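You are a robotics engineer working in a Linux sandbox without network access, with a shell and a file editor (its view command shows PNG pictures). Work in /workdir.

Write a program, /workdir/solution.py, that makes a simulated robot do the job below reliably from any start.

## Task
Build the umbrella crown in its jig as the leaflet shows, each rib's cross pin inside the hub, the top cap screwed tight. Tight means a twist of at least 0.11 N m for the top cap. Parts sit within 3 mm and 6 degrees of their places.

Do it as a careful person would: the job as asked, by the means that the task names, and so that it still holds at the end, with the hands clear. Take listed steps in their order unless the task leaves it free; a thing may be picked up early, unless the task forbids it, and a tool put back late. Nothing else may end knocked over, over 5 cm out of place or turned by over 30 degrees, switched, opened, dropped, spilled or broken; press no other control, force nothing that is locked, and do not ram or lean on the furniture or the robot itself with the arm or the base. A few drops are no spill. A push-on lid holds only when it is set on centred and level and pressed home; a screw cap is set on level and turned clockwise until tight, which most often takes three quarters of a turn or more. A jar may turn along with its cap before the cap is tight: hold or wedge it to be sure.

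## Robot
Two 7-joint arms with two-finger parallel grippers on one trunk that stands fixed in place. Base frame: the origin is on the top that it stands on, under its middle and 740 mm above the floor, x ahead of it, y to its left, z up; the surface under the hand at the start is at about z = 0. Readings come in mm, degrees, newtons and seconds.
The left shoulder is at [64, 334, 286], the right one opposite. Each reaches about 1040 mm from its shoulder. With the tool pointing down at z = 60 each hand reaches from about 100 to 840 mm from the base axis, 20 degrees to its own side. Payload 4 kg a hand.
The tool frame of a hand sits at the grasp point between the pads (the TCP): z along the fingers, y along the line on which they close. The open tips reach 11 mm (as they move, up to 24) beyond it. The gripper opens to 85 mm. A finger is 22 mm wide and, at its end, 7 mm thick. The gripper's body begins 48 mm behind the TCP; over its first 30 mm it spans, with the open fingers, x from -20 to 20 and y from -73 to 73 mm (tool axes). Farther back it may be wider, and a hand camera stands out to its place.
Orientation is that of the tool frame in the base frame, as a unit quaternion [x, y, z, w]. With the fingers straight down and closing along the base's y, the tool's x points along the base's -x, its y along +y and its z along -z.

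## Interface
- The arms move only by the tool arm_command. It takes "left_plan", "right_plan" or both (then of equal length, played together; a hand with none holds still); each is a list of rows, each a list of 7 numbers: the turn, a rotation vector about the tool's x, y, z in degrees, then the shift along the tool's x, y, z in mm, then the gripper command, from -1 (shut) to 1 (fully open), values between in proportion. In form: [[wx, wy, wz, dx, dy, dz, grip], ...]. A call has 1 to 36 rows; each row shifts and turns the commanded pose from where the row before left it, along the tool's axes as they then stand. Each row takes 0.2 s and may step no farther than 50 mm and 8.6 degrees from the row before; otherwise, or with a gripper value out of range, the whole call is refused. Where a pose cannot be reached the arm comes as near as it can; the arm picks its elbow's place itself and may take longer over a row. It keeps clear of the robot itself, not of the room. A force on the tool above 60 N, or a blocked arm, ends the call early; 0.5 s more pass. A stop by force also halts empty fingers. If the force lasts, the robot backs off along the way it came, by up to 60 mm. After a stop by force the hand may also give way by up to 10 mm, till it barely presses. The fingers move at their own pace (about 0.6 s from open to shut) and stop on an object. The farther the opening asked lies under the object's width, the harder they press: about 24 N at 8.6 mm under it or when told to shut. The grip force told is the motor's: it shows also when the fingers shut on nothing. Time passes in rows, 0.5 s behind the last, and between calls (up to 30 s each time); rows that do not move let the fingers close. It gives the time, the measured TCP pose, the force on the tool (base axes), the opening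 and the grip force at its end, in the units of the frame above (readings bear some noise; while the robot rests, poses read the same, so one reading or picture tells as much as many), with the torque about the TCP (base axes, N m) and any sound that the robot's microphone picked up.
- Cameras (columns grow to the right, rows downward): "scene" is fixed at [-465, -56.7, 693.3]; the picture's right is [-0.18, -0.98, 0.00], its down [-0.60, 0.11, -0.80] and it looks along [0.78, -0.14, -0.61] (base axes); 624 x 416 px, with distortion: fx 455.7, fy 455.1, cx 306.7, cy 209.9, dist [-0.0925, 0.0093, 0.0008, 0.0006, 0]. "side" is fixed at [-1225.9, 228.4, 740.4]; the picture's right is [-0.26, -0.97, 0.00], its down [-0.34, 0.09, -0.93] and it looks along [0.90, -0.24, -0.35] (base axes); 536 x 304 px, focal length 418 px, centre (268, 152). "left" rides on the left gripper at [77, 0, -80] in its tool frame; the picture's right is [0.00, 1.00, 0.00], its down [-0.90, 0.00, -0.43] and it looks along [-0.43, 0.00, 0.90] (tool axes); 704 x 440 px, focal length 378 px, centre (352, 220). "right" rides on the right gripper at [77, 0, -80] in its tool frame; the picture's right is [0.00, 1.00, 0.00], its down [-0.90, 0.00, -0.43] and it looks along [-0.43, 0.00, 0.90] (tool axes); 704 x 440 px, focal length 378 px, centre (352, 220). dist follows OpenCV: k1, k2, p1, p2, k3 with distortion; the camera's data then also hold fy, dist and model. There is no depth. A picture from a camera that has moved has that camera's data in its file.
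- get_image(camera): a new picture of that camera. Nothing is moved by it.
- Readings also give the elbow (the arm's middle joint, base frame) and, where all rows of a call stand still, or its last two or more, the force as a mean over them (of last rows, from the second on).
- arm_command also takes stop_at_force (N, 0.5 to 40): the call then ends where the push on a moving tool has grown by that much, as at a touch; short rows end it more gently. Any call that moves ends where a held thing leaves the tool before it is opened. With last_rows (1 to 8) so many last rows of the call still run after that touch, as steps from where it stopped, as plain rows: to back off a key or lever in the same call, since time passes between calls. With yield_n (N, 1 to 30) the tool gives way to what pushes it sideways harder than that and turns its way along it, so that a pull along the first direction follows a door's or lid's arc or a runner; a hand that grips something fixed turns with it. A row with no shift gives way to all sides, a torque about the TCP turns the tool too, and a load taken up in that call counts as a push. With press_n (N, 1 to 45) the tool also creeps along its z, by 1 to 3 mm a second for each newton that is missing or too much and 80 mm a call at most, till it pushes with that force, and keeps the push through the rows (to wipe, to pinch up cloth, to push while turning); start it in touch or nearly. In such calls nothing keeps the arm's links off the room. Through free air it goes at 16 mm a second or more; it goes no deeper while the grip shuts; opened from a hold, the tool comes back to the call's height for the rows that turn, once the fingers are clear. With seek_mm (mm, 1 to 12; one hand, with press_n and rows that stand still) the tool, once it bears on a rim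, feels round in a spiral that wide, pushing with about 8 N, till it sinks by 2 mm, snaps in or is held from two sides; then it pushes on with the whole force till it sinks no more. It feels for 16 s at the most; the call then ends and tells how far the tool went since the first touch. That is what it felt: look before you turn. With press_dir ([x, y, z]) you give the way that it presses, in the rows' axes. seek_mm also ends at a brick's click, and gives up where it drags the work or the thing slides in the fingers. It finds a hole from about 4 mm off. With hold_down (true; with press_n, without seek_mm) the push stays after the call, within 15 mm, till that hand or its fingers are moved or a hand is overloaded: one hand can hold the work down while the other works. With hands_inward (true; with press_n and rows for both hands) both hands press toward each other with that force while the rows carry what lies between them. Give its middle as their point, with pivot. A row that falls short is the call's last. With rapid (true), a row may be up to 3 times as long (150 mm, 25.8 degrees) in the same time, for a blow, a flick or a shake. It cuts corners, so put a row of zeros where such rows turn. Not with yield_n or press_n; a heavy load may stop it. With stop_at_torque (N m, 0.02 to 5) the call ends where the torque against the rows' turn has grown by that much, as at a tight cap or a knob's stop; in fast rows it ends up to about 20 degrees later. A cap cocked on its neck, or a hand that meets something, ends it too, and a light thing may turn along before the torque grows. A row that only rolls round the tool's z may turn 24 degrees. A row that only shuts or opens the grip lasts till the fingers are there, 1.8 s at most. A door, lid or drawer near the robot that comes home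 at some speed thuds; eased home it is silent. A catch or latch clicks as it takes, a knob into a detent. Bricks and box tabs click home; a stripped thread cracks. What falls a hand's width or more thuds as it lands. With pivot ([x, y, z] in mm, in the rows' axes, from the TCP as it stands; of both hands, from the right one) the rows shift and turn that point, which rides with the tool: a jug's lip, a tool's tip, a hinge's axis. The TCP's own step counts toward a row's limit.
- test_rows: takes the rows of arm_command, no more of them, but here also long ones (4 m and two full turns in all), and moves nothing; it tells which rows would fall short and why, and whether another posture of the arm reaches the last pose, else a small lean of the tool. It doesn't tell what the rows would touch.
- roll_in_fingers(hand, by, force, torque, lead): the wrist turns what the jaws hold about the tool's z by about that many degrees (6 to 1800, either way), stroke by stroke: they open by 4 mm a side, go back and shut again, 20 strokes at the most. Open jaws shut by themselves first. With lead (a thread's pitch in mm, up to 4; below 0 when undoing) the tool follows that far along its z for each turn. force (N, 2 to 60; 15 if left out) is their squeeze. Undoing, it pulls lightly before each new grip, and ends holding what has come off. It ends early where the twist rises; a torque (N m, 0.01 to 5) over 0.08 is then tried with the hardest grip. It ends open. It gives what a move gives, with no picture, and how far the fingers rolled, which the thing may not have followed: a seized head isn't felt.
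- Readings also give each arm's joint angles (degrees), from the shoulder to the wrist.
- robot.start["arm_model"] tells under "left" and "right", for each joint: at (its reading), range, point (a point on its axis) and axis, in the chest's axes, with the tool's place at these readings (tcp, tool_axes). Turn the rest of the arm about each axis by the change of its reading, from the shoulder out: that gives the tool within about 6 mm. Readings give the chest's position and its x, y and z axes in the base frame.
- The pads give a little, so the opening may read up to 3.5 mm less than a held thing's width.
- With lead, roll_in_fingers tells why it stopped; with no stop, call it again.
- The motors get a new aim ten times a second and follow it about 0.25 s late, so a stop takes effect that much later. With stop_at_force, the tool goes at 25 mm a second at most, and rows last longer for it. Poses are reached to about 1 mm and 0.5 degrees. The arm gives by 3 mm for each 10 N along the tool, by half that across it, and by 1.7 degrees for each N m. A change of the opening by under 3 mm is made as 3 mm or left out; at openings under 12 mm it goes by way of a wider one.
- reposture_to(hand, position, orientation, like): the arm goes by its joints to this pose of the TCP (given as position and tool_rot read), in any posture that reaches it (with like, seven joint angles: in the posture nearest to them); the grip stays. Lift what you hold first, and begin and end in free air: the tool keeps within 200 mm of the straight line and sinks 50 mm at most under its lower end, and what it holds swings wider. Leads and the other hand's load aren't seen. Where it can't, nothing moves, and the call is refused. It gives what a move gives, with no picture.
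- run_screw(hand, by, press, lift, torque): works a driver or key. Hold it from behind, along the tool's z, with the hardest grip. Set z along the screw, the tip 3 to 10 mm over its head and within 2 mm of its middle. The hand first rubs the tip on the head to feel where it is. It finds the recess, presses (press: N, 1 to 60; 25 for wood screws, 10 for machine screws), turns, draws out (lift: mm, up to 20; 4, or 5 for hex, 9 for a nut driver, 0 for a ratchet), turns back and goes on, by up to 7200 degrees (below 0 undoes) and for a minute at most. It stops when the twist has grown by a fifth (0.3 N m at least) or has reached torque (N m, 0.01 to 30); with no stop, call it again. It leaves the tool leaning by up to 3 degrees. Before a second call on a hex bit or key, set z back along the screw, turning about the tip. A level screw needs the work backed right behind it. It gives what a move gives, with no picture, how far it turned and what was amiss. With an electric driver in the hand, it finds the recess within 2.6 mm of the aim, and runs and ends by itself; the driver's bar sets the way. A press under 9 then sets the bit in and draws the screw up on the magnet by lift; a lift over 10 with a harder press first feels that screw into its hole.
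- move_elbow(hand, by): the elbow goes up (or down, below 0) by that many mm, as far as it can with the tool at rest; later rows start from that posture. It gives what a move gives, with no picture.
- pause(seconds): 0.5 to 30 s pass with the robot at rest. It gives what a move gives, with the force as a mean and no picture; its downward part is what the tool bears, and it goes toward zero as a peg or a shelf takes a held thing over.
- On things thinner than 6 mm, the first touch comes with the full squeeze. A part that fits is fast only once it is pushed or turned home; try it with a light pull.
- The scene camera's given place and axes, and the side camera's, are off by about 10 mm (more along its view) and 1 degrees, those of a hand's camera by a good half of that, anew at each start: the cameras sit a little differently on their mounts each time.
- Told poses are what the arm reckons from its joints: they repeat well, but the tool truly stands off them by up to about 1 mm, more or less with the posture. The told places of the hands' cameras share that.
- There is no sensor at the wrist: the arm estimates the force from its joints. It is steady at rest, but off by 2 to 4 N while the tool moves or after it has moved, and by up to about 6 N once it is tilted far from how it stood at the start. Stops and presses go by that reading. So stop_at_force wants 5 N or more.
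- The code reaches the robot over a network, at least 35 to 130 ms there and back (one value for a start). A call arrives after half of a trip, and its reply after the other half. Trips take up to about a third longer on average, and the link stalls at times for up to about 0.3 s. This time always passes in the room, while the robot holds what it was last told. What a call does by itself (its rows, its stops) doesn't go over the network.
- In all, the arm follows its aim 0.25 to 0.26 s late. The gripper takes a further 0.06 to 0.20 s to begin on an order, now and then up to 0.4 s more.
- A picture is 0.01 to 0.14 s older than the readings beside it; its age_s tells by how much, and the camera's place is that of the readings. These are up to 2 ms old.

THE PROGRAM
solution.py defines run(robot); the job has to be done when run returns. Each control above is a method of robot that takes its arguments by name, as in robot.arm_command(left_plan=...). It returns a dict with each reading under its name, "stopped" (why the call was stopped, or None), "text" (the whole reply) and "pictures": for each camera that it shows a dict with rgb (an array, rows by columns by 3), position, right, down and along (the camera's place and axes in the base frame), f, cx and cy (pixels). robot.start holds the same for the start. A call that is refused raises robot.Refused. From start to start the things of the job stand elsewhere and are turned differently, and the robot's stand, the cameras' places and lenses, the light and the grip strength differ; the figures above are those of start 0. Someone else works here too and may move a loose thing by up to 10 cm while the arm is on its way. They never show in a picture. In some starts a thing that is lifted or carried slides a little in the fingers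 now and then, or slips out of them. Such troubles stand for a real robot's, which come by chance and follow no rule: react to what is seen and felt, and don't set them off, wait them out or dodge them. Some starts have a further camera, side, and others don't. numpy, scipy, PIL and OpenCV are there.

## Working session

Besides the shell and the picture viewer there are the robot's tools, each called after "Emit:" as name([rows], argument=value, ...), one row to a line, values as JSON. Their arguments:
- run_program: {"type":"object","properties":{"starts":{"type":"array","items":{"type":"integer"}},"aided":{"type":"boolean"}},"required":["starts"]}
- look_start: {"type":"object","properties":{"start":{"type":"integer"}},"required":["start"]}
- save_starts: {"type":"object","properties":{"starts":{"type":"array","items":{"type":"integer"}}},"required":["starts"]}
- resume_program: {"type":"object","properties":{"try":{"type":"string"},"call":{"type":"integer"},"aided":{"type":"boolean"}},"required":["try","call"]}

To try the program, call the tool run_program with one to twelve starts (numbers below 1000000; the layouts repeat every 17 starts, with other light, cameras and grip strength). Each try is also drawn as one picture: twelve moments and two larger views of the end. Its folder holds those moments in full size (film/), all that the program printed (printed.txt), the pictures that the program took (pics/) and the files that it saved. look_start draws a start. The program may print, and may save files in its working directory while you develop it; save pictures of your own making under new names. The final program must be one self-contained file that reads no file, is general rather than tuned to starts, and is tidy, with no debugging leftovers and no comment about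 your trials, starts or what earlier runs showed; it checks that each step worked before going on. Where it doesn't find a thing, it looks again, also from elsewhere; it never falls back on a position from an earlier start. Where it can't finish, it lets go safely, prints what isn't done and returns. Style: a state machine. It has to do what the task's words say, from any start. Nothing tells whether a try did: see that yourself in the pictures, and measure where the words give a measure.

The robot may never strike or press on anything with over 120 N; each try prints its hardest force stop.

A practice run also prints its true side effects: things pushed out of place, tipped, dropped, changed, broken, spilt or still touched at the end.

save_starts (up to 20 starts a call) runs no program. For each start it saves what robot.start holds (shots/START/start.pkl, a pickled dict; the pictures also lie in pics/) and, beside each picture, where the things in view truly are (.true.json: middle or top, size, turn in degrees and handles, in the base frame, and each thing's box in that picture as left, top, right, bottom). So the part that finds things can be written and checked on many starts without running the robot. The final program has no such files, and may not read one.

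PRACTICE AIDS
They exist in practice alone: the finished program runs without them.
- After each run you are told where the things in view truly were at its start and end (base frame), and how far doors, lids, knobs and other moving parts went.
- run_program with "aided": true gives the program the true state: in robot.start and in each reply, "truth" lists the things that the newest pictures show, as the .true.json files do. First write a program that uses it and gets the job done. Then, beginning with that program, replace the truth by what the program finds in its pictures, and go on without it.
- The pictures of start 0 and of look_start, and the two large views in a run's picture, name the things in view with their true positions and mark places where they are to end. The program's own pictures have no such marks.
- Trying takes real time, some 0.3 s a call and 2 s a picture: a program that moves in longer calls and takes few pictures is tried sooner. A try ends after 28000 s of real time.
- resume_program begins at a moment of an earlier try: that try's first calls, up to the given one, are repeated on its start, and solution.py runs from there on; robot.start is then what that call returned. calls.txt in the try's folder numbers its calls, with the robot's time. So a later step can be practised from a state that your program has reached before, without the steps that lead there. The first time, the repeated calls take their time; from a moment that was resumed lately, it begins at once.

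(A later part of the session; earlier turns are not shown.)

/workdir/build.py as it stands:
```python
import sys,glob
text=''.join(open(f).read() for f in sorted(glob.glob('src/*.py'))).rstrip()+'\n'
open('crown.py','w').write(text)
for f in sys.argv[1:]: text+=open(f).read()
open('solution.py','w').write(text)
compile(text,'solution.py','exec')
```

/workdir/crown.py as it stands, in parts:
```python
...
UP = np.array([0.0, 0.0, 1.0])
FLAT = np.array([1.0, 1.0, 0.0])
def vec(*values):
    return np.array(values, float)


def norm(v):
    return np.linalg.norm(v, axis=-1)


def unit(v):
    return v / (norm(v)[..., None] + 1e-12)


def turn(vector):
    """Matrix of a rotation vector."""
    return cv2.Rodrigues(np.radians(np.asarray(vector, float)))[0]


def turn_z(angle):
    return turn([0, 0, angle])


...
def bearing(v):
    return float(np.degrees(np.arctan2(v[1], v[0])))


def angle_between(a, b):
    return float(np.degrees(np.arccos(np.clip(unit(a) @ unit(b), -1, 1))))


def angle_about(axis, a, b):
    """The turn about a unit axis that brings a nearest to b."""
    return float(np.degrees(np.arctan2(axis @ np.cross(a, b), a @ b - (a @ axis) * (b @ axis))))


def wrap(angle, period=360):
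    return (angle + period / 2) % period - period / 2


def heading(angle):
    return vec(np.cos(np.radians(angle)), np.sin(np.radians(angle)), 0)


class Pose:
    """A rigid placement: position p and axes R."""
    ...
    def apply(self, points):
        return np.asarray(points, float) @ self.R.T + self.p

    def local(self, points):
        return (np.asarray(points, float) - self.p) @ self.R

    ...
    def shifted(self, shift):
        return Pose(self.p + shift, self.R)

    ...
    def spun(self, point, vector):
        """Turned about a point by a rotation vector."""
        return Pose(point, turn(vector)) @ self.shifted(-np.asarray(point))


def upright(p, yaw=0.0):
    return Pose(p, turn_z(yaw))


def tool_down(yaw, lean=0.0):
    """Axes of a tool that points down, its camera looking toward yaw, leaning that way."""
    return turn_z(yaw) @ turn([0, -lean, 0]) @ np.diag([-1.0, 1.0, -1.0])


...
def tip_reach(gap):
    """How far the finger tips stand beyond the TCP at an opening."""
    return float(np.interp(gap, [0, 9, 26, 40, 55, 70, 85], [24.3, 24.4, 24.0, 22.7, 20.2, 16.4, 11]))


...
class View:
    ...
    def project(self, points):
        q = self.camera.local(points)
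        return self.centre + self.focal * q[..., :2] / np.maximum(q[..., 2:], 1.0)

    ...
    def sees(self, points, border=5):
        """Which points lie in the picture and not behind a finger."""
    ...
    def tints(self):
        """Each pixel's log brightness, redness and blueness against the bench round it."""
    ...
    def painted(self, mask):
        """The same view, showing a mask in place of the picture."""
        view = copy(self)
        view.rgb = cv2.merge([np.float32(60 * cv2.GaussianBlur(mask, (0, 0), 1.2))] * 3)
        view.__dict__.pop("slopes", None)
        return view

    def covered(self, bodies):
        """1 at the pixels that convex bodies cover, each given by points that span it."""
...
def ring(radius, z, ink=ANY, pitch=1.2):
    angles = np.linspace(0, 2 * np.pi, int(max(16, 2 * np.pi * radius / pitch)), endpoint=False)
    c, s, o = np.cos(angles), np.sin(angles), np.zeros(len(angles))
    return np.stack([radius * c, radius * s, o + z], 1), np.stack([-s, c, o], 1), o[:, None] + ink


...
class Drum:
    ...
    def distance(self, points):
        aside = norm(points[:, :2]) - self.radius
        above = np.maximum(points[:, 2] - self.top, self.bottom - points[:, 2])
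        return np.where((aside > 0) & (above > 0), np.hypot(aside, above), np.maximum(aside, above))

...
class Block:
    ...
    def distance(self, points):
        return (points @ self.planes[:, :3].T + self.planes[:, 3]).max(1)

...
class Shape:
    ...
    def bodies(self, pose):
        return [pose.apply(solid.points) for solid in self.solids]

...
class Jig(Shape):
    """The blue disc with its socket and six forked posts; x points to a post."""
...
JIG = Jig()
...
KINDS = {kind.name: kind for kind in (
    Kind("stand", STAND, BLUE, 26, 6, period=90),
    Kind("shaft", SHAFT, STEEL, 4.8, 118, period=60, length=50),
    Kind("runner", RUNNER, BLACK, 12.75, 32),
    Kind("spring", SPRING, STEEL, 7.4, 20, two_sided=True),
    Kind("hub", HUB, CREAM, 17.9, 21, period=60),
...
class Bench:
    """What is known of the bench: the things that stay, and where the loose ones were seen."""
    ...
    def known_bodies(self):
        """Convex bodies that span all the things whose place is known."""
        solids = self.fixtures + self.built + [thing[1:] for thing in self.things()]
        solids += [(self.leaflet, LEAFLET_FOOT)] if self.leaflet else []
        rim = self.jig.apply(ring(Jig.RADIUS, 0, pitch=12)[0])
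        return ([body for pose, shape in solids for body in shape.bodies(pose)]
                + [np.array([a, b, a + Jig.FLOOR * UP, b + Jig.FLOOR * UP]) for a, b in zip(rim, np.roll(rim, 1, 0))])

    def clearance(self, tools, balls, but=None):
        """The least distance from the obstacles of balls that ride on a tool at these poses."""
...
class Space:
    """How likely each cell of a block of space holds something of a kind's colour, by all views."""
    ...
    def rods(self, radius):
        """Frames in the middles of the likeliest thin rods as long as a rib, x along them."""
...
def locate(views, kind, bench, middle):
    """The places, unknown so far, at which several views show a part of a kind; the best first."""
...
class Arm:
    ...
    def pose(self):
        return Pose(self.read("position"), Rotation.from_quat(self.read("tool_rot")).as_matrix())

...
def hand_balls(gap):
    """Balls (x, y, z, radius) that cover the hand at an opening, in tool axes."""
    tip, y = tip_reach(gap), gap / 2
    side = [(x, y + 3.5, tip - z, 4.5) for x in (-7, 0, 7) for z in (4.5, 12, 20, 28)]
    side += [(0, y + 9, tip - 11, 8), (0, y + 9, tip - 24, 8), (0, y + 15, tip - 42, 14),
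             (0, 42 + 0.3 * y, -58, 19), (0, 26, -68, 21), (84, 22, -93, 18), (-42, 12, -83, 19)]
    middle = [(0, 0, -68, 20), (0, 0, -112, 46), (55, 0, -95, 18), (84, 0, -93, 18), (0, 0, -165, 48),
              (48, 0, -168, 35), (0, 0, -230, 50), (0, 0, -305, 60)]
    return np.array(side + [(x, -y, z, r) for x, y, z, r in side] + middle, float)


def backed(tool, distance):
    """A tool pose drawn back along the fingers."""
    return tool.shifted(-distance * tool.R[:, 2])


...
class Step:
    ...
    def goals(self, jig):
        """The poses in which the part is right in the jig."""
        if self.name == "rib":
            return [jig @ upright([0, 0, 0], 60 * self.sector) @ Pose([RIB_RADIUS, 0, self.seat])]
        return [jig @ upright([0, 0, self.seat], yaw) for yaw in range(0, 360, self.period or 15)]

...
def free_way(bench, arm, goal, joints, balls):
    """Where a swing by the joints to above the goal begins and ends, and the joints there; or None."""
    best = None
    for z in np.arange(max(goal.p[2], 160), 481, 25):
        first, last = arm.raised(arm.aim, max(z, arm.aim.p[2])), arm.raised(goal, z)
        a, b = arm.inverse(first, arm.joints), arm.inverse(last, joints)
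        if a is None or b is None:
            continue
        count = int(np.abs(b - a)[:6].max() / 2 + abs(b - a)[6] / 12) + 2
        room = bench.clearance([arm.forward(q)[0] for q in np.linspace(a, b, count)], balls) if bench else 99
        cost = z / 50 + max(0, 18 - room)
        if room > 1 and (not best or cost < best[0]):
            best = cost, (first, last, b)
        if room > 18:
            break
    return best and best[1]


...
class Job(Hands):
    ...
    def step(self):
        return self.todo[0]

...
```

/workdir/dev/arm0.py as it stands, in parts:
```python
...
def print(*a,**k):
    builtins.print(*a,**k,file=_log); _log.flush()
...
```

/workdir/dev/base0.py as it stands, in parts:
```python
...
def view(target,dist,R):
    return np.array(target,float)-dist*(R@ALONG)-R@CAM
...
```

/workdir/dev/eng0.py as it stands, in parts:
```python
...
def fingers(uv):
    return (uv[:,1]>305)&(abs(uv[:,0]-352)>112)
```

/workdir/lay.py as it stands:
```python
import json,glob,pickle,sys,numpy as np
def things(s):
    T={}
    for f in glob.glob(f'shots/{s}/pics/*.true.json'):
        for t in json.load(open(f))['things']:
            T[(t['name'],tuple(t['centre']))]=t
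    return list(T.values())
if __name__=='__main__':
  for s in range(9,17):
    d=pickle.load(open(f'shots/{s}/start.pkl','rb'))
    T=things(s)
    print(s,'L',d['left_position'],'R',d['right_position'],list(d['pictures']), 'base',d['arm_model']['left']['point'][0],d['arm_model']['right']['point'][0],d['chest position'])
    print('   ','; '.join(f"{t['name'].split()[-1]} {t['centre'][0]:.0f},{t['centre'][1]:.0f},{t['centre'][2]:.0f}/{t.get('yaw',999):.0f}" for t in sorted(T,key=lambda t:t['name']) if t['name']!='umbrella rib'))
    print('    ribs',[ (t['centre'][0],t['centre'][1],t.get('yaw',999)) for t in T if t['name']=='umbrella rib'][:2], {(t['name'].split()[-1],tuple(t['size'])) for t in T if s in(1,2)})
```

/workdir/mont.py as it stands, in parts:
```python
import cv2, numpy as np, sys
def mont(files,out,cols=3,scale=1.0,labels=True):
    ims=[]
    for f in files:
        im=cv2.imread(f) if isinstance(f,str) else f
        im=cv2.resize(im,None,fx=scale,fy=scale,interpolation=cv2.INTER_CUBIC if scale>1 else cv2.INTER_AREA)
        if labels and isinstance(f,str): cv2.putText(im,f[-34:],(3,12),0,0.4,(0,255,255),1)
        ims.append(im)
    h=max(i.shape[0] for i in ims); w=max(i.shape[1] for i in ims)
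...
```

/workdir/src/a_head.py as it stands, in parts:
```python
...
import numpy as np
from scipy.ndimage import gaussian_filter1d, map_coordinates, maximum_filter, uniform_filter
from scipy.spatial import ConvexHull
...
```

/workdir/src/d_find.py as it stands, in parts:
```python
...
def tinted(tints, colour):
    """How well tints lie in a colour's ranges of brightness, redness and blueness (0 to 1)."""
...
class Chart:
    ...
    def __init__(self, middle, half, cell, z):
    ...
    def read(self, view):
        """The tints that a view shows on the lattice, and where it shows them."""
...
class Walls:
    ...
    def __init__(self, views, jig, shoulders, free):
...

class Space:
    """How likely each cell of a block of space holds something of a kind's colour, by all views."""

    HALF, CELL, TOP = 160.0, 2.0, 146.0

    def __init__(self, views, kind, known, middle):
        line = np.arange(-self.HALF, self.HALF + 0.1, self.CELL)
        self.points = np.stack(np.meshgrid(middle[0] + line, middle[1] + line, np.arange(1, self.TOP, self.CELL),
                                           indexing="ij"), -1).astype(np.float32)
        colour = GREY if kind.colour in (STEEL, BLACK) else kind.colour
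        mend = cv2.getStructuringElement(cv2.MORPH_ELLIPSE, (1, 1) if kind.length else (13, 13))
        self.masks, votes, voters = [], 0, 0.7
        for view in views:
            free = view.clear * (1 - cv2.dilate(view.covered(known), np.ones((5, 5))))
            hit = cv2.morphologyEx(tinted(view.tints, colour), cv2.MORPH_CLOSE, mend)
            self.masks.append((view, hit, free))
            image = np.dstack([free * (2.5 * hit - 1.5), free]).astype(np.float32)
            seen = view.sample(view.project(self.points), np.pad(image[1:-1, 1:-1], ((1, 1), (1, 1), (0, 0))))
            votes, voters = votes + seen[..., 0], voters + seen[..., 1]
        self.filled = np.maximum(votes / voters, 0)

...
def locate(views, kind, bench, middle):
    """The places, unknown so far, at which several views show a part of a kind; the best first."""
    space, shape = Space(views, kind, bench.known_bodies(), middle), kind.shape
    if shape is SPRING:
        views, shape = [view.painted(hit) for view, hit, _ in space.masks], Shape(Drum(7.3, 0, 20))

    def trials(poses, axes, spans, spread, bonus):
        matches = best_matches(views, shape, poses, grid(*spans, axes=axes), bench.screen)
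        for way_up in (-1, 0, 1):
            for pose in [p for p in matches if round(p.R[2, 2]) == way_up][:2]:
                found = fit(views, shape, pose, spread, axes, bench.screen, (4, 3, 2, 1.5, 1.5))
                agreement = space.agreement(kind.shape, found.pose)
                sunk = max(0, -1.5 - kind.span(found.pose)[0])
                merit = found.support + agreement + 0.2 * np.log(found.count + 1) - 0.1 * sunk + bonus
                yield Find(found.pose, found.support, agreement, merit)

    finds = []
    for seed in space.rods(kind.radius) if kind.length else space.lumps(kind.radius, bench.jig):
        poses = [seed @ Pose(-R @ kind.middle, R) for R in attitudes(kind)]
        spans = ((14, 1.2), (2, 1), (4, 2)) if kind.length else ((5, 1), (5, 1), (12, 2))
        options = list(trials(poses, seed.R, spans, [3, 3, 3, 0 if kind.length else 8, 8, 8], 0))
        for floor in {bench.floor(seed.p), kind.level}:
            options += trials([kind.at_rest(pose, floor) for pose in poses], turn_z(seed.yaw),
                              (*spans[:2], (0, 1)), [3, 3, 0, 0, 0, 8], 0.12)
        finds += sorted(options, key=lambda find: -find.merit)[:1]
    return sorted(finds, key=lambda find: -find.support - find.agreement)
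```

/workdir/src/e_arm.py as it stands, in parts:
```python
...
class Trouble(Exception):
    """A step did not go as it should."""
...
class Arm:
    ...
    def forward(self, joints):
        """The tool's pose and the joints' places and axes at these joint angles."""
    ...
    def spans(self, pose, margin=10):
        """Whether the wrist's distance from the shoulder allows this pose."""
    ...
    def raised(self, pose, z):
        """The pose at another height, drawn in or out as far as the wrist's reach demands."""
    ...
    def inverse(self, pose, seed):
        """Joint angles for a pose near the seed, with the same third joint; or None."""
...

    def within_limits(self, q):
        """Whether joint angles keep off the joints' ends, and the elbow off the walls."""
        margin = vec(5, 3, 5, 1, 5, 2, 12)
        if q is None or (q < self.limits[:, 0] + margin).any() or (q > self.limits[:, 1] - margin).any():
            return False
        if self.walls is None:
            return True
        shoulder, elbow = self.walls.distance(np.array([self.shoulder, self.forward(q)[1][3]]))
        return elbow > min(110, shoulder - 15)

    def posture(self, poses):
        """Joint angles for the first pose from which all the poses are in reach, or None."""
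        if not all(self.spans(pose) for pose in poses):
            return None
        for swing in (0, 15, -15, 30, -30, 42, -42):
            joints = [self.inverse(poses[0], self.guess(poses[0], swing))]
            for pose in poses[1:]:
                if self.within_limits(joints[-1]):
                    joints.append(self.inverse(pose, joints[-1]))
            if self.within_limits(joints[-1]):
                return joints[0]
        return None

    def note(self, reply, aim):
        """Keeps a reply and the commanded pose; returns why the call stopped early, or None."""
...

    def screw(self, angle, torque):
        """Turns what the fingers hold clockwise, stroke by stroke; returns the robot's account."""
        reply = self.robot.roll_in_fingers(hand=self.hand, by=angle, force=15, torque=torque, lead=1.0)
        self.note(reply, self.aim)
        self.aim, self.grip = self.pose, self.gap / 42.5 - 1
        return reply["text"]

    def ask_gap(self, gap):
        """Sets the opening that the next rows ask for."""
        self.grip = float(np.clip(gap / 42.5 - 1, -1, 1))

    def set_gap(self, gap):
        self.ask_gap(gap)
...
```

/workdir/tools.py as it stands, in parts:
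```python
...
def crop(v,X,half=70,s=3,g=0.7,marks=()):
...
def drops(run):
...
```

View /workdir/v/a.png

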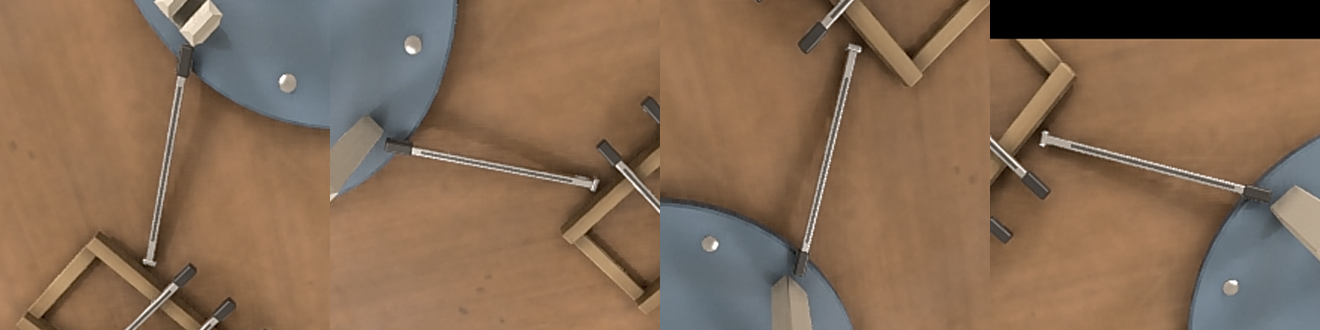

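```bash
cd /workdir && python3 - <<'E'
import sys; sys.path.insert(0,'/workdir')
from tools import *
d=list(drops('runs/021_start14'))[4]
t=[t for t in d['truth'] if t.get('tilt')==172][0]
bench=Bench(upright(*d['jig']),upright(*d['leaflet']),None,[vec(64,334,286),vec(64,-334,286)])
sp=Space(d['views'],KINDS['rib'],bench.known_bodies(),d['place'])
print(t)
for s in sp.rods(1.8): print(s.p-t['centre'],s.R[:,0])
ims=[]
for v,h,f in sp.masks:
    w=v.painted(h); w.rgb=np.dstack([h*255,h*255,(1-f)*150+h*100]); ims.append(crop(w,t['centre'],110,1.5,1))
cv2.imwrite('v/a.png',np.hstack(ims))
for f in locate(d['views'],KINDS['rib'],bench,d['place']): print(f.pose.apply([0,0,3])-t['centre'],f.pose.R[:,0],np.array(f[1:]))
E
```

```text
{'name': 'umbrella rib', 'centre': [217.0, 49.0, 9.0], 'size': [113.0, 7.0, 6.0], 'yaw': 64.0, 'tilt': 172, 'foot_top_z': [-1.0, 20.0]}
[-48.21 -84.07   7.07] [0.85 0.53 0.01]
[83.8  64.63 63.67] [-0.24 -0.07  0.97]
[ 9.58 18.34  5.99] [-0.44 -0.89 -0.12]
[91.88 97.94 56.43] [-0.1  -0.51  0.85]
[ 76.08 104.62   0.42] [ 0.41  0.91 -0.04]
[ -31.11 -108.73    7.84] [0.84 0.55 0.03]
[-46.29 -82.87   5.9 ] [ 0.85  0.53 -0.  ] [0.79 0.79 3.03]
[ -30.1  -108.08    5.9 ] [ 0.84  0.54 -0.  ] [0.77 0.74 2.96]
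[3.07 4.83 5.9 ] [ 0.43  0.9  -0.  ] [0.6  0.75 2.84]
[94.25 70.74 44.16] [-0.67 -0.18  0.72] [0.05 0.44 1.93]
[88.93 84.02 32.24] [-0.14  0.87 -0.48] [0.06 0.38 1.9 ]
[67.76 94.36  6.15] [ 0.43  0.9  -0.  ] [0.03 0.39 1.87]
```

View /workdir/v/a.png

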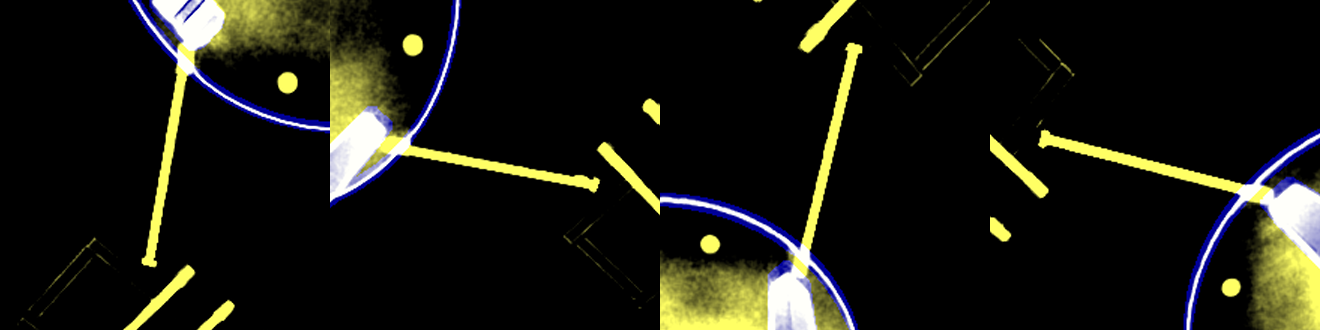

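```bash
cd /workdir && python3 - <<'E'
import sys; sys.path.insert(0,'/workdir')
from tools import *
for s in (6,13,14,15):
    D=list(drops(f'runs/021_start{s}'))
    for d in D[3:5]:
      jig=upright(*d['jig'])
      for v in d['views'][::2]:
        m=v.covered([jig.apply(ring(105,12)[0])])*(1-cv2.dilate(v.covered(JIG.bodies(jig)),np.ones((7,7))))*v.clear>0.5
        if m.sum()<3000: continue
        t=v.tints[m]; 
        out=f"{s} disc b-r {np.percentile(t[:,2]-t[:,1],[5,20,50,90])} r {np.percentile(t[:,1],[10,50,95])} L {np.percentile(t[:,0],[5,50,95])}"
        for x in d['truth']:
            k=x['name'].split()[-1]
            if k in('rib','shaft','runner','spring','cap') and norm((x['centre']-jig.p)[:2])<100 and v.sees(np.array([x['centre']]))[0]:
                u=v.project(np.array(x['centre'])).astype(int); p=v.tints[u[1]-2:u[1]+3,u[0]-2:u[0]+3].reshape(-1,3); out+=f" | {k} {np.median(p[:,2]-p[:,1]):.2f} L{np.median(p[:,0]):.1f}"
        print(out)
E
```

```text
6 disc b-r [1.01 1.05 1.1  1.16] r [-0.6  -0.57 -0.5 ] L [-0.42 -0.07  0.14] | spring 1.02 L-0.7
6 disc b-r [0.6  1.03 1.08 1.14] r [-0.59 -0.55 -0.29] L [-0.42 -0.01  0.18] | spring 0.93 L-0.9
6 disc b-r [0.66 1.05 1.09 1.17] r [-0.6  -0.56 -0.32] L [-0.44  0.13  0.24]
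6 disc b-r [0.53 0.95 1.03 1.1 ] r [-0.57 -0.53 -0.27] L [-0.45 -0.03  0.26] | spring 0.62 L-0.4
13 disc b-r [0.81 1.08 1.11 1.15] r [-0.59 -0.56 -0.38] L [-0.3   0.08  0.2 ] | shaft 0.60 L0.2 | rib 0.67 L0.1
13 disc b-r [0.68 0.95 0.99 1.05] r [-0.54 -0.51 -0.33] L [-0.45 -0.03  0.11] | shaft 0.54 L0.2 | rib 0.57 L0.0
13 disc b-r [0.69 1.04 1.08 1.13] r [-0.57 -0.54 -0.32] L [-0.29  0.09  0.23] | shaft 0.58 L0.2 | rib 0.62 L0.4 | rib 0.67 L0.2
13 disc b-r [0.58 0.8  0.93 1.04] r [-0.53 -0.47 -0.28] L [-0.35  0.04  0.24] | shaft 0.49 L0.2 | rib 0.56 L0.5 | rib 0.61 L0.0
14 disc b-r [0.73 0.79 0.89 1.01] r [-0.52 -0.45 -0.38] L [-0.2  -0.02  0.1 ]
14 disc b-r [0.66 0.7  0.76 0.92] r [-0.47 -0.39 -0.34] L [-0.24 -0.03  0.17]
14 disc b-r [0.82 0.85 0.9  1.04] r [-0.53 -0.46 -0.41] L [-0.12 -0.01  0.21]
14 disc b-r [0.71 0.75 0.8  0.95] r [-0.48 -0.41 -0.36] L [-0.25 -0.04  0.19]
15 disc b-r [0.57 1.03 1.06 1.12] r [-0.57 -0.54 -0.29] L [-0.35  0.01  0.19] | rib 0.63 L0.1
15 disc b-r [0.59 0.93 1.01 1.1 ] r [-0.56 -0.52 -0.29] L [-0.34  0.    0.29] | spring 0.67 L-0.5 | rib 0.62 L0.0
15 disc b-r [0.32 0.99 1.03 1.09] r [-0.56 -0.52 -0.23] L [-0.35  0.03  0.27] | spring 0.67 L-0.1 | rib 1.05 L-0.2
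```

```bash
cd /workdir && python3 - <<'E'
p='src/d_find.py'; s=open(p).read()
s=s.replace('''class Space:
''','''def unlike_disc(view, jig):
    """0 at the pixels that look like the jig's disc round them, whose sheen is nearly grey; else 1."""
    disc = view.covered([jig.apply(ring(Jig.RADIUS, Jig.FLOOR, pitch=12)[0])]) > 0
    if not disc.any():
        return 1
    signs = np.dstack([view.tints[..., 0] / 3, view.tints[..., 2] - view.tints[..., 1]])
    ground = np.where(disc[..., None], signs, np.median(signs[disc], 0))[::8, ::8]
    ground = cv2.resize(median_filter(ground, (11, 11, 1)), disc.shape[::-1])
    return np.where(disc, np.clip((norm(signs - ground) - 0.06) / 0.06, 0, 1), 1)


class Space:
''')
s=s.replace("def __init__(self, views, kind, known, middle):","def __init__(self, views, kind, bench, middle):")
s=s.replace("self.masks, votes, voters = [], 0, 0.7","known, self.masks, votes, voters = bench.known_bodies(), [], 0, 0.7")
s=s.replace("cv2.morphologyEx(tinted(view.tints, colour), cv2.MORPH_CLOSE, mend)","cv2.morphologyEx(tinted(view.tints, colour) * unlike_disc(view, bench.jig), cv2.MORPH_CLOSE, mend)")
s=s.replace("Space(views, kind, bench.known_bodies(), middle)","Space(views, kind, bench, middle)")
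s=s.replace("spans = ((14, 1.2), (2, 1), (4, 2)) if","spans = ((24, 1.5), (2, 1), (6, 2)) if")
open(p,'w').write(s)
p='src/a_head.py'; s=open(p).read()
s=s.replace("maximum_filter, uniform_filter","maximum_filter, median_filter, uniform_filter")
open(p,'w').write(s)
E
python3 build.py; export OMP_NUM_THREADS=1 OPENBLAS_NUM_THREADS=1; sed -i 's/Shape(Drum(60 if k in(.rib.,.shaft.) else 20,-10,12))))/Shape(Drum(20,-10,12))) if k!="shaft" and k!="rib" else (upright(t["centre"],t["yaw"]+(90 if k=="shaft" else 0)),Shape(bar(-60,60,6,-8,8))))/' loc.py; python3 loc.py rib 14 | tr '\n' ' ' | sed 's/     / | /g; s/ \([0-9]* [0-9] rib\)/\n\1/g'; python3 loc.py shaft,spring,runner 6,13,14,15 | cut -c1-150
```

```text
14 4 rib 27s true [(26, 172), (107, 0), (119, 0), (136, 0), (157, 0), (180, 0)] |  s0.79 a0.81 e[0.8 0.8 1.3] 6/172 |  s0.79 a0.79 e[ 0.7  0.1 -0.1] 0/0 |  s0.79 a0.79 e[ 0.7  0.1 -0.1] 0/0 |  s0.72 a0.72 e[ 1.1  0.7 -0.1] 0/0 |  s0.62 a0.73 e[-1.7 -1.8 -0.1] 0/0
14 8 rib 34s true [(63, 172), (124, 0), (111, 86), (136, 0), (37, 91), (17, 0)] |  s0.82 a0.80 e[ 0.7  0.8 -0.1] 0/0 |  s0.75 a0.72 e[0.8 1.  0.4] 7/172 |  s0.63 a0.72 e[0.3 0.5 1.3] 90/91 |  s0.63 a0.71 e[0.3 0.5 1.3] 90/91 |  s0.73 a0.60 e[ 1.5  0.4 -0.1] 0/0 |  s0.59 a0.67 e[1.3 0.7 1.3] 90/86 6 0 shaft 20s true [(54, 90)] | s0.64 a0.73 e[-0.2 -1.2 -0.5] 90/90 | s0.64 a0.72 e[-0.2 -1.2 -0.5] 90/90 | s0.46 a0.56 e[ -0.3  -4.1 -12.5] 90/90
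6 1 runner 6s true [(172, 82)] | s0.69 a0.82 e[ 1.4 -0.7  0.5] 83/82
6 2 spring 17s true [(24, 0)] | s0.37 a0.72 e[ 0.4 -0.1 -0.3] 0/0 | s0.37 a0.72 e[ 0.4 -0.1 -0.3] 0/0
13 0 shaft 16s true [(53, 90)] | s0.54 a0.67 e[-0.5  0.4 -0.5] 90/90 | s0.54 a0.67 e[-0.5  0.4 -0.5] 90/90 | s0.46 a0.63 e[-0.7  1.  -0.5] 90/90
13 1 runner 9s true [(22, 0)] | s0.67 a0.79 e[ 0.3 -0.3  0. ] 0/0
14 0 shaft 17s true [(67, 85)] | s0.75 a0.62 e[-0.4 -1.7  0.6] 86/85
14 1 runner 18s true [(61, 82)] | s0.55 a0.81 e[0.4 0.5 0.5] 83/82
14 2 spring 10s true [(38, 90)] | s0.35 a0.66 e[ 0.5  0.  -0. ] 90/90 | s0.44 a0.53 FALSE [340. 237.  19.]
15 0 runner 10s true [(70, 82)] | s0.66 a0.80 e[-0.2  0.2  0.5] 83/82
15 1 spring 17s true [(30, 0)] | s0.69 a0.80 e[ 0.7 -0.4  2.2] 1/0
```

```bash
cd /workdir && cp -r src src_old3 && cat > src/f_plan.py <<'E'
# ---------------------------------------------------------------- grips and plans


@lru_cache(maxsize=None)
def hand_balls(gap):
    """Balls (x, y, z, radius) that cover the hand at an opening, in tool axes."""
    tip, y = tip_reach(gap), gap / 2
    side = [(x, y + 3.5, tip - z, 4.5) for x in (-7, 0, 7) for z in (4.5, 12, 20, 28)]
    side += [(0, y + 9, tip - 11, 8), (0, y + 9, tip - 24, 8), (0, y + 15, tip - 42, 14),
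             (0, 42 + 0.3 * y, -58, 19), (0, 26, -68, 21), (84, 22, -93, 18), (-42, 12, -83, 19)]
    middle = [(0, 0, -68, 20), (0, 0, -112, 46), (55, 0, -95, 18), (84, 0, -93, 18), (0, 0, -165, 48),
              (48, 0, -168, 35), (0, 0, -230, 50), (0, 0, -305, 60)]
    return np.array(side + [(x, -y, z, r) for x, y, z, r in side] + middle, float)


@lru_cache(maxsize=None)
def finger_points(gap):
    """Points just inside the fingers and the palm at an opening, in tool axes."""
    ys = [side * (gap / 2 + y) for side in (1, -1) for y in (2, 6)]
    return np.array([*product((-10, 0, 10), ys, tip_reach(gap) - np.arange(0.5, 30, 2.5)), (0, 0, -46)])


def backed(tool, distance):
    """A tool pose drawn back along the fingers."""
    return tool.shifted(-distance * tool.R[:, 2])


def along(poses, pitch):
    """Poses a pitch apart on the straight lines through some that are all turned alike."""
    return poses[:1] + [Pose(p, b.R) for a, b in zip(poses, poses[1:])
                        for p in np.linspace(a.p, b.p, int(norm(b.p - a.p) / pitch) + 2)[1:]]


# Where the fingers close on a part, how wide it is there, and how far their tips may pass that point.
Hold = namedtuple("Hold", "place width bites cost", defaults=[0])
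# A straight way for a hand, the opening on it, and the joint angles with which it begins.
Plan = namedtuple("Plan", "arm way opening cost width joints", defaults=[0, None, None])

TIP_HEIGHT, CRUISE_HEIGHT, RIB_RADIUS = 130.0, 138.0, 64.1
HANDOVER_COST = 80


class Step:
    """One part of the build: where it may be gripped, and where it ends in the jig.

    seat is the height of the part's foot in the crown, entry where it meets the crown on its way
    down, and end how far the hand takes it; it may bear that much (slack) higher.
    """

    def __init__(self, name, holds, seat, entry=TIP_HEIGHT, end=None, slack=2.0, sector=0):
        self.name, self.kind, self.holds, self.sector = name, KINDS[name], holds, sector
        self.seat, self.entry, self.end, self.slack = seat, entry, end or seat, slack

    def goals(self, jig):
        """The poses in which the part is right in the jig."""
        if self.name == "rib":
            return [jig @ upright([0, 0, 0], 60 * self.sector) @ Pose([RIB_RADIUS, 0, self.seat])]
        return [jig @ upright([0, 0, self.seat], yaw) for yaw in range(0, 360, self.kind.period or 15)]

    def balls(self, pose):
        """Balls that outline the part at a pose."""
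        points = self.kind.bulk.points
        points = points[::len(points) // 60 + 1]
        return np.c_[pose.apply(points), np.full(len(points), 2.0)]

    @staticmethod
    def skew(held):
        """How far the fingers point from straight down the part, given its pose in the hand."""
        return angle_between(held.R[:, 2], -UP)

    @staticmethod
    def stands(held, width):
        """Whether a hand that holds the part so can stand it on a level."""
        balls = hand_balls(width)
        return (held.local(balls[:, :3])[:, 2] - balls[:, 3] > np.where(balls[:, 3] > 10, 4, -5)).all()

    def grips(self, part, leans, floor):
        """Tool pose, opening, cost and width of each way to grip the part with level jaws."""
        axis = self.kind.axis(part)
        lying = abs(axis[2]) < 0.97
        yaws = (bearing(axis) + vec(0, 180) if lying
                else part.yaw + np.arange(0, 360, 60 if self.name == "shaft" else 15))
        spares = (11, 7) if self.name == "rib" else (16, 8)
        for side, yaw, hold in product(self.kind.sides, yaws, self.holds):
            pose = part @ side
            square = angle_about(heading(yaw + 90), pose.R[:, 2], UP)
            bites = (6.5, 3) if lying and part.tilt > 3 else hold.bites
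            for lean, bite in product({*leans, square if len(leans) > 1 and abs(square) < 50 else 0}, bites):
                R, anchor = tool_down(yaw, lean), pose.apply(hold.place)
                behind = np.clip(0.3 * bite / np.tan(np.radians(max(abs(lean), 1))), 2, 11)
                corner = (anchor - np.copysign(behind, lean) * heading(yaw)) * FLAT
                corner[2] = max(anchor[2] - bite, floor + 0.7)
                tool = Pose(corner - R @ vec(np.copysign(11, lean), 0, tip_reach(hold.width)), R)
                held = tool.inverse() @ pose
                if self.skew(held) > 91 and len(self.kind.sides) > 1:
                    continue
                if self.kind.shape.distance(held.local(finger_points(hold.width))).min() < 0:
                    continue
                cost = abs(lean) / 6 + 5 * (bite != bites[0])
                if self.skew(held) < (40 if self.name == "shaft" else 5):
                    cost += hold.cost
                elif self.name != "shaft" and self.stands(held, hold.width):
                    cost += hold.cost + 12 + self.skew(held) / 8
                else:
                    cost += HANDOVER_COST + 20 - hold.cost + abs(lean) / 6
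                for spare in spares:
                    yield tool, hold.width + spare, cost + 6 * (spare != spares[0]), hold.width

    def in_jaws(self, held, gap):
        """The part's pose in the hand once the jaws have shut on it and turned it square to them."""
        kind, jaws = self.kind, vec(0, 1, 0)
        axis = kind.axis(held)
        grip = held.apply(kind.middle) + axis * ((tip_reach(gap) * UP - held.apply(kind.middle)) @ axis)
        held = held.spun(grip, np.cross(axis, jaws) / norm(np.cross(axis, jaws)) * (angle_between(axis, jaws) - 90))
        if kind.length:
            axis, period = kind.axis(held), 180 if self.name == "rib" else 60
            edgewise = period / 2 * (gap > (4.7 if self.name == "rib" else 9.6))
            held = held.spun(grip, axis * wrap(angle_about(axis, held.R[:, 1], jaws) + edgewise, period))
        return min((held.shifted(-grip * jaws) @ side for side in kind.sides), key=self.skew)


RIB_HOLDS = [Hold((x, 0, 3), 3.7, (4,), cost) for x, cost in ((-12, 0), (6, 8), (-32, 12), (26, 20))]
STEPS = [
    Step("shaft", [Hold((0, 0, 74), 9, (12, -2)), Hold((0, 0, 28), 9, (4,), 20)], 12, entry=34),
    Step("runner", [Hold((0, 0, 28), 25.6, (6, 1.5)), Hold((0, 0, 8), 17, (4,), 20)], 34, end=39),
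    Step("spring", [Hold((0, 0, 15), 14.4, (8, 3))], 66),
    Step("hub", [Hold((0, 0, 15), 35.4, (6, 2)), Hold((0, 0, 5), 18, (4,), 20)], 87.3),
    *[Step("rib", RIB_HOLDS, 103, entry=113, slack=3, sector=sector) for sector in range(6)],
    Step("plate", [Hold((0, 0, 6), 16.8, (2.2,)), Hold((0, 0, 1.5), 33.6, (3,), 20)], 108.3),
    Step("washer", [Hold((0, 0, 3), 21.6, (2.1,))], 117.3),
    Step("cap", [Hold((0, 0, 7), 27.2, (3, -3))], 123.3, end=127.1)]


def best_plan(bench, options, but=None, least=1.5, allowed=None):
    """The best of the plans that has room and is in reach, with its joint angles; or None."""
    best = None
    for plan in sorted(options, key=lambda option: option.cost):
        if best and plan.cost >= best.cost:
            break
        if not all(map(plan.arm.spans, plan.way)):
            continue
        room = bench.clearance(along(plan.way, 12), hand_balls(plan.opening), but)
        cost = plan.cost + 1.5 * max(0, 6 - room)
        if room < least or (best and cost >= best.cost) or (allowed and not allowed(plan)):
            continue
        joints = plan.arm.posture(plan.way)
        if joints is not None:
            cost += abs(joints[2]) / 8 + max(0, 35 - joints[3]) / 3 + max(0, abs(joints[6]) - 120) / 15
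            cost += abs(joints[6] - plan.arm.joints[6]) / 50
            if not best or cost < best.cost:
                best = plan._replace(cost=cost, joints=joints)
    return best


def free_way(bench, arm, goal, joints, balls):
    """Where a swing by the joints to above the goal begins and ends, and the joints there; or None."""
    best = None
    for z in np.arange(160, 481, 25):
        first, last = (arm.raised(pose, z) if z > pose.p[2] else pose for pose in (arm.aim, goal))
        a, b = arm.inverse(first, arm.joints), arm.inverse(last, joints)
        if a is None or b is None:
            continue
        swing = np.linspace(a, b, int(np.abs(b - a)[:6].max() / 2 + abs(b - a)[6] / 12) + 2)
        room = 99
        if bench:
            room = min(bench.clearance([arm.forward(q)[0] for q in swing], balls), 15 + min(map(arm.elbow_room, swing)))
        cost = z / 50 + max(0, 18 - room)
        if room > 1 and (not best or cost < best[0]):
            best = cost, (first, last, b)
        if room > 18:
            break
    return best and best[1]


def plan_handover(bench, step, giver, held, taker, spots):
    """Plans for both hands by which the other one takes the part from above; or None."""
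    own, pairs = hand_balls(round(giver.gap)), []
    for side in step.kind.sides:
        for tool, opening, cost, width in step.grips(Pose(), [0], -np.inf):
            tool, other = held @ side @ tool, hand_balls(opening)
            centres = np.array([pose.apply(other[:, :3]) for pose in along([backed(tool, 70), tool], 5)])
            room = (norm(centres[:, :, None] - own[:, :3]) - other[:, 3:] - own[:, 3]).min()
            if room > 1.5:
                pairs.append((cost - 3 * min(room, 12), tool, opening, width))
    middle, across = held.apply(step.kind.middle), unit(giver.shoulder - taker.shoulder)
    for _, tool, opening, width in sorted(pairs, key=lambda pair: pair[0])[:3]:
        apart = unit(tool.R[:, 2] - UP)
        level = turn(unit(np.cross(apart, across)) * angle_between(apart, across))
        for z, spot in product((170, 260), spots):
            options = []
            for yaw, roll in product((0, -25, 25), range(0, 360, 30)):
                giving = Pose(spot + z * UP, turn_z(yaw) @ turn(roll * across) @ level) @ Pose(-middle)
                taking = giving @ tool
                if max(giving.R[2, 2], taking.R[2, 2]) < 0.1:
                    options.append([Plan(giver, [giving, backed(giving, 70)], round(giver.gap) + 16),
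                                    Plan(taker, [backed(taking, 70), taking], opening, 0, width)])
            options = [[best_plan(bench, [plan], least=10) for plan in pair] for pair in options
                       if all(plan.arm.spans(pose) for plan in pair for pose in plan.way)]
            if any(map(all, options)):
                return min(filter(all, options), key=lambda pair: pair[0].cost + pair[1].cost)
    return None


E
python3 - <<'E'
p='/workdir/src/e_arm.py'; s=open(p).read()
old=s[s.index('    def within_limits'):s.index('    def posture')]
new='''    def elbow_room(self, joints):
        """How much nearer to the walls the elbow might be."""
        if self.walls is None:
            return np.inf
        shoulder, elbow = self.walls.distance(np.array([self.shoulder, self.forward(joints)[1][3]]))
        return elbow - min(110, shoulder - 15)

    def within_limits(self, joints):
        """Whether joint angles keep off the joints' ends, and the elbow off the walls."""
        margin = vec(5, 3, 5, 1, 5, 2, 12)
        return (joints is not None and (joints > self.limits[:, 0] + margin).all()
                and (joints < self.limits[:, 1] - margin).all() and self.elbow_room(joints) > 0)

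'''
s=s.replace(old,new)
old=s[s.index('    def screw('):s.index('    def ask_gap')]
new='''    def screw(self, angle, torque):
        """Turns what lies between the fingers; returns how far, and whether the twist rose to the torque."""
        reply = self.robot.roll_in_fingers(hand=self.hand, by=angle, force=15, torque=torque,
                                           lead=float(np.sign(angle)))
        why = self.note(reply, self.aim)
        self.aim = self.pose
        self.ask_gap(self.gap)
        if why and "twist" not in why:
            raise Trouble(f"turning stopped: {why}")
        return reply.get("fingers rolled", 0.0), bool(why)

'''
s=s.replace(old,new)
open(p,'w').write(s)
E
```

```text
(no output)
```

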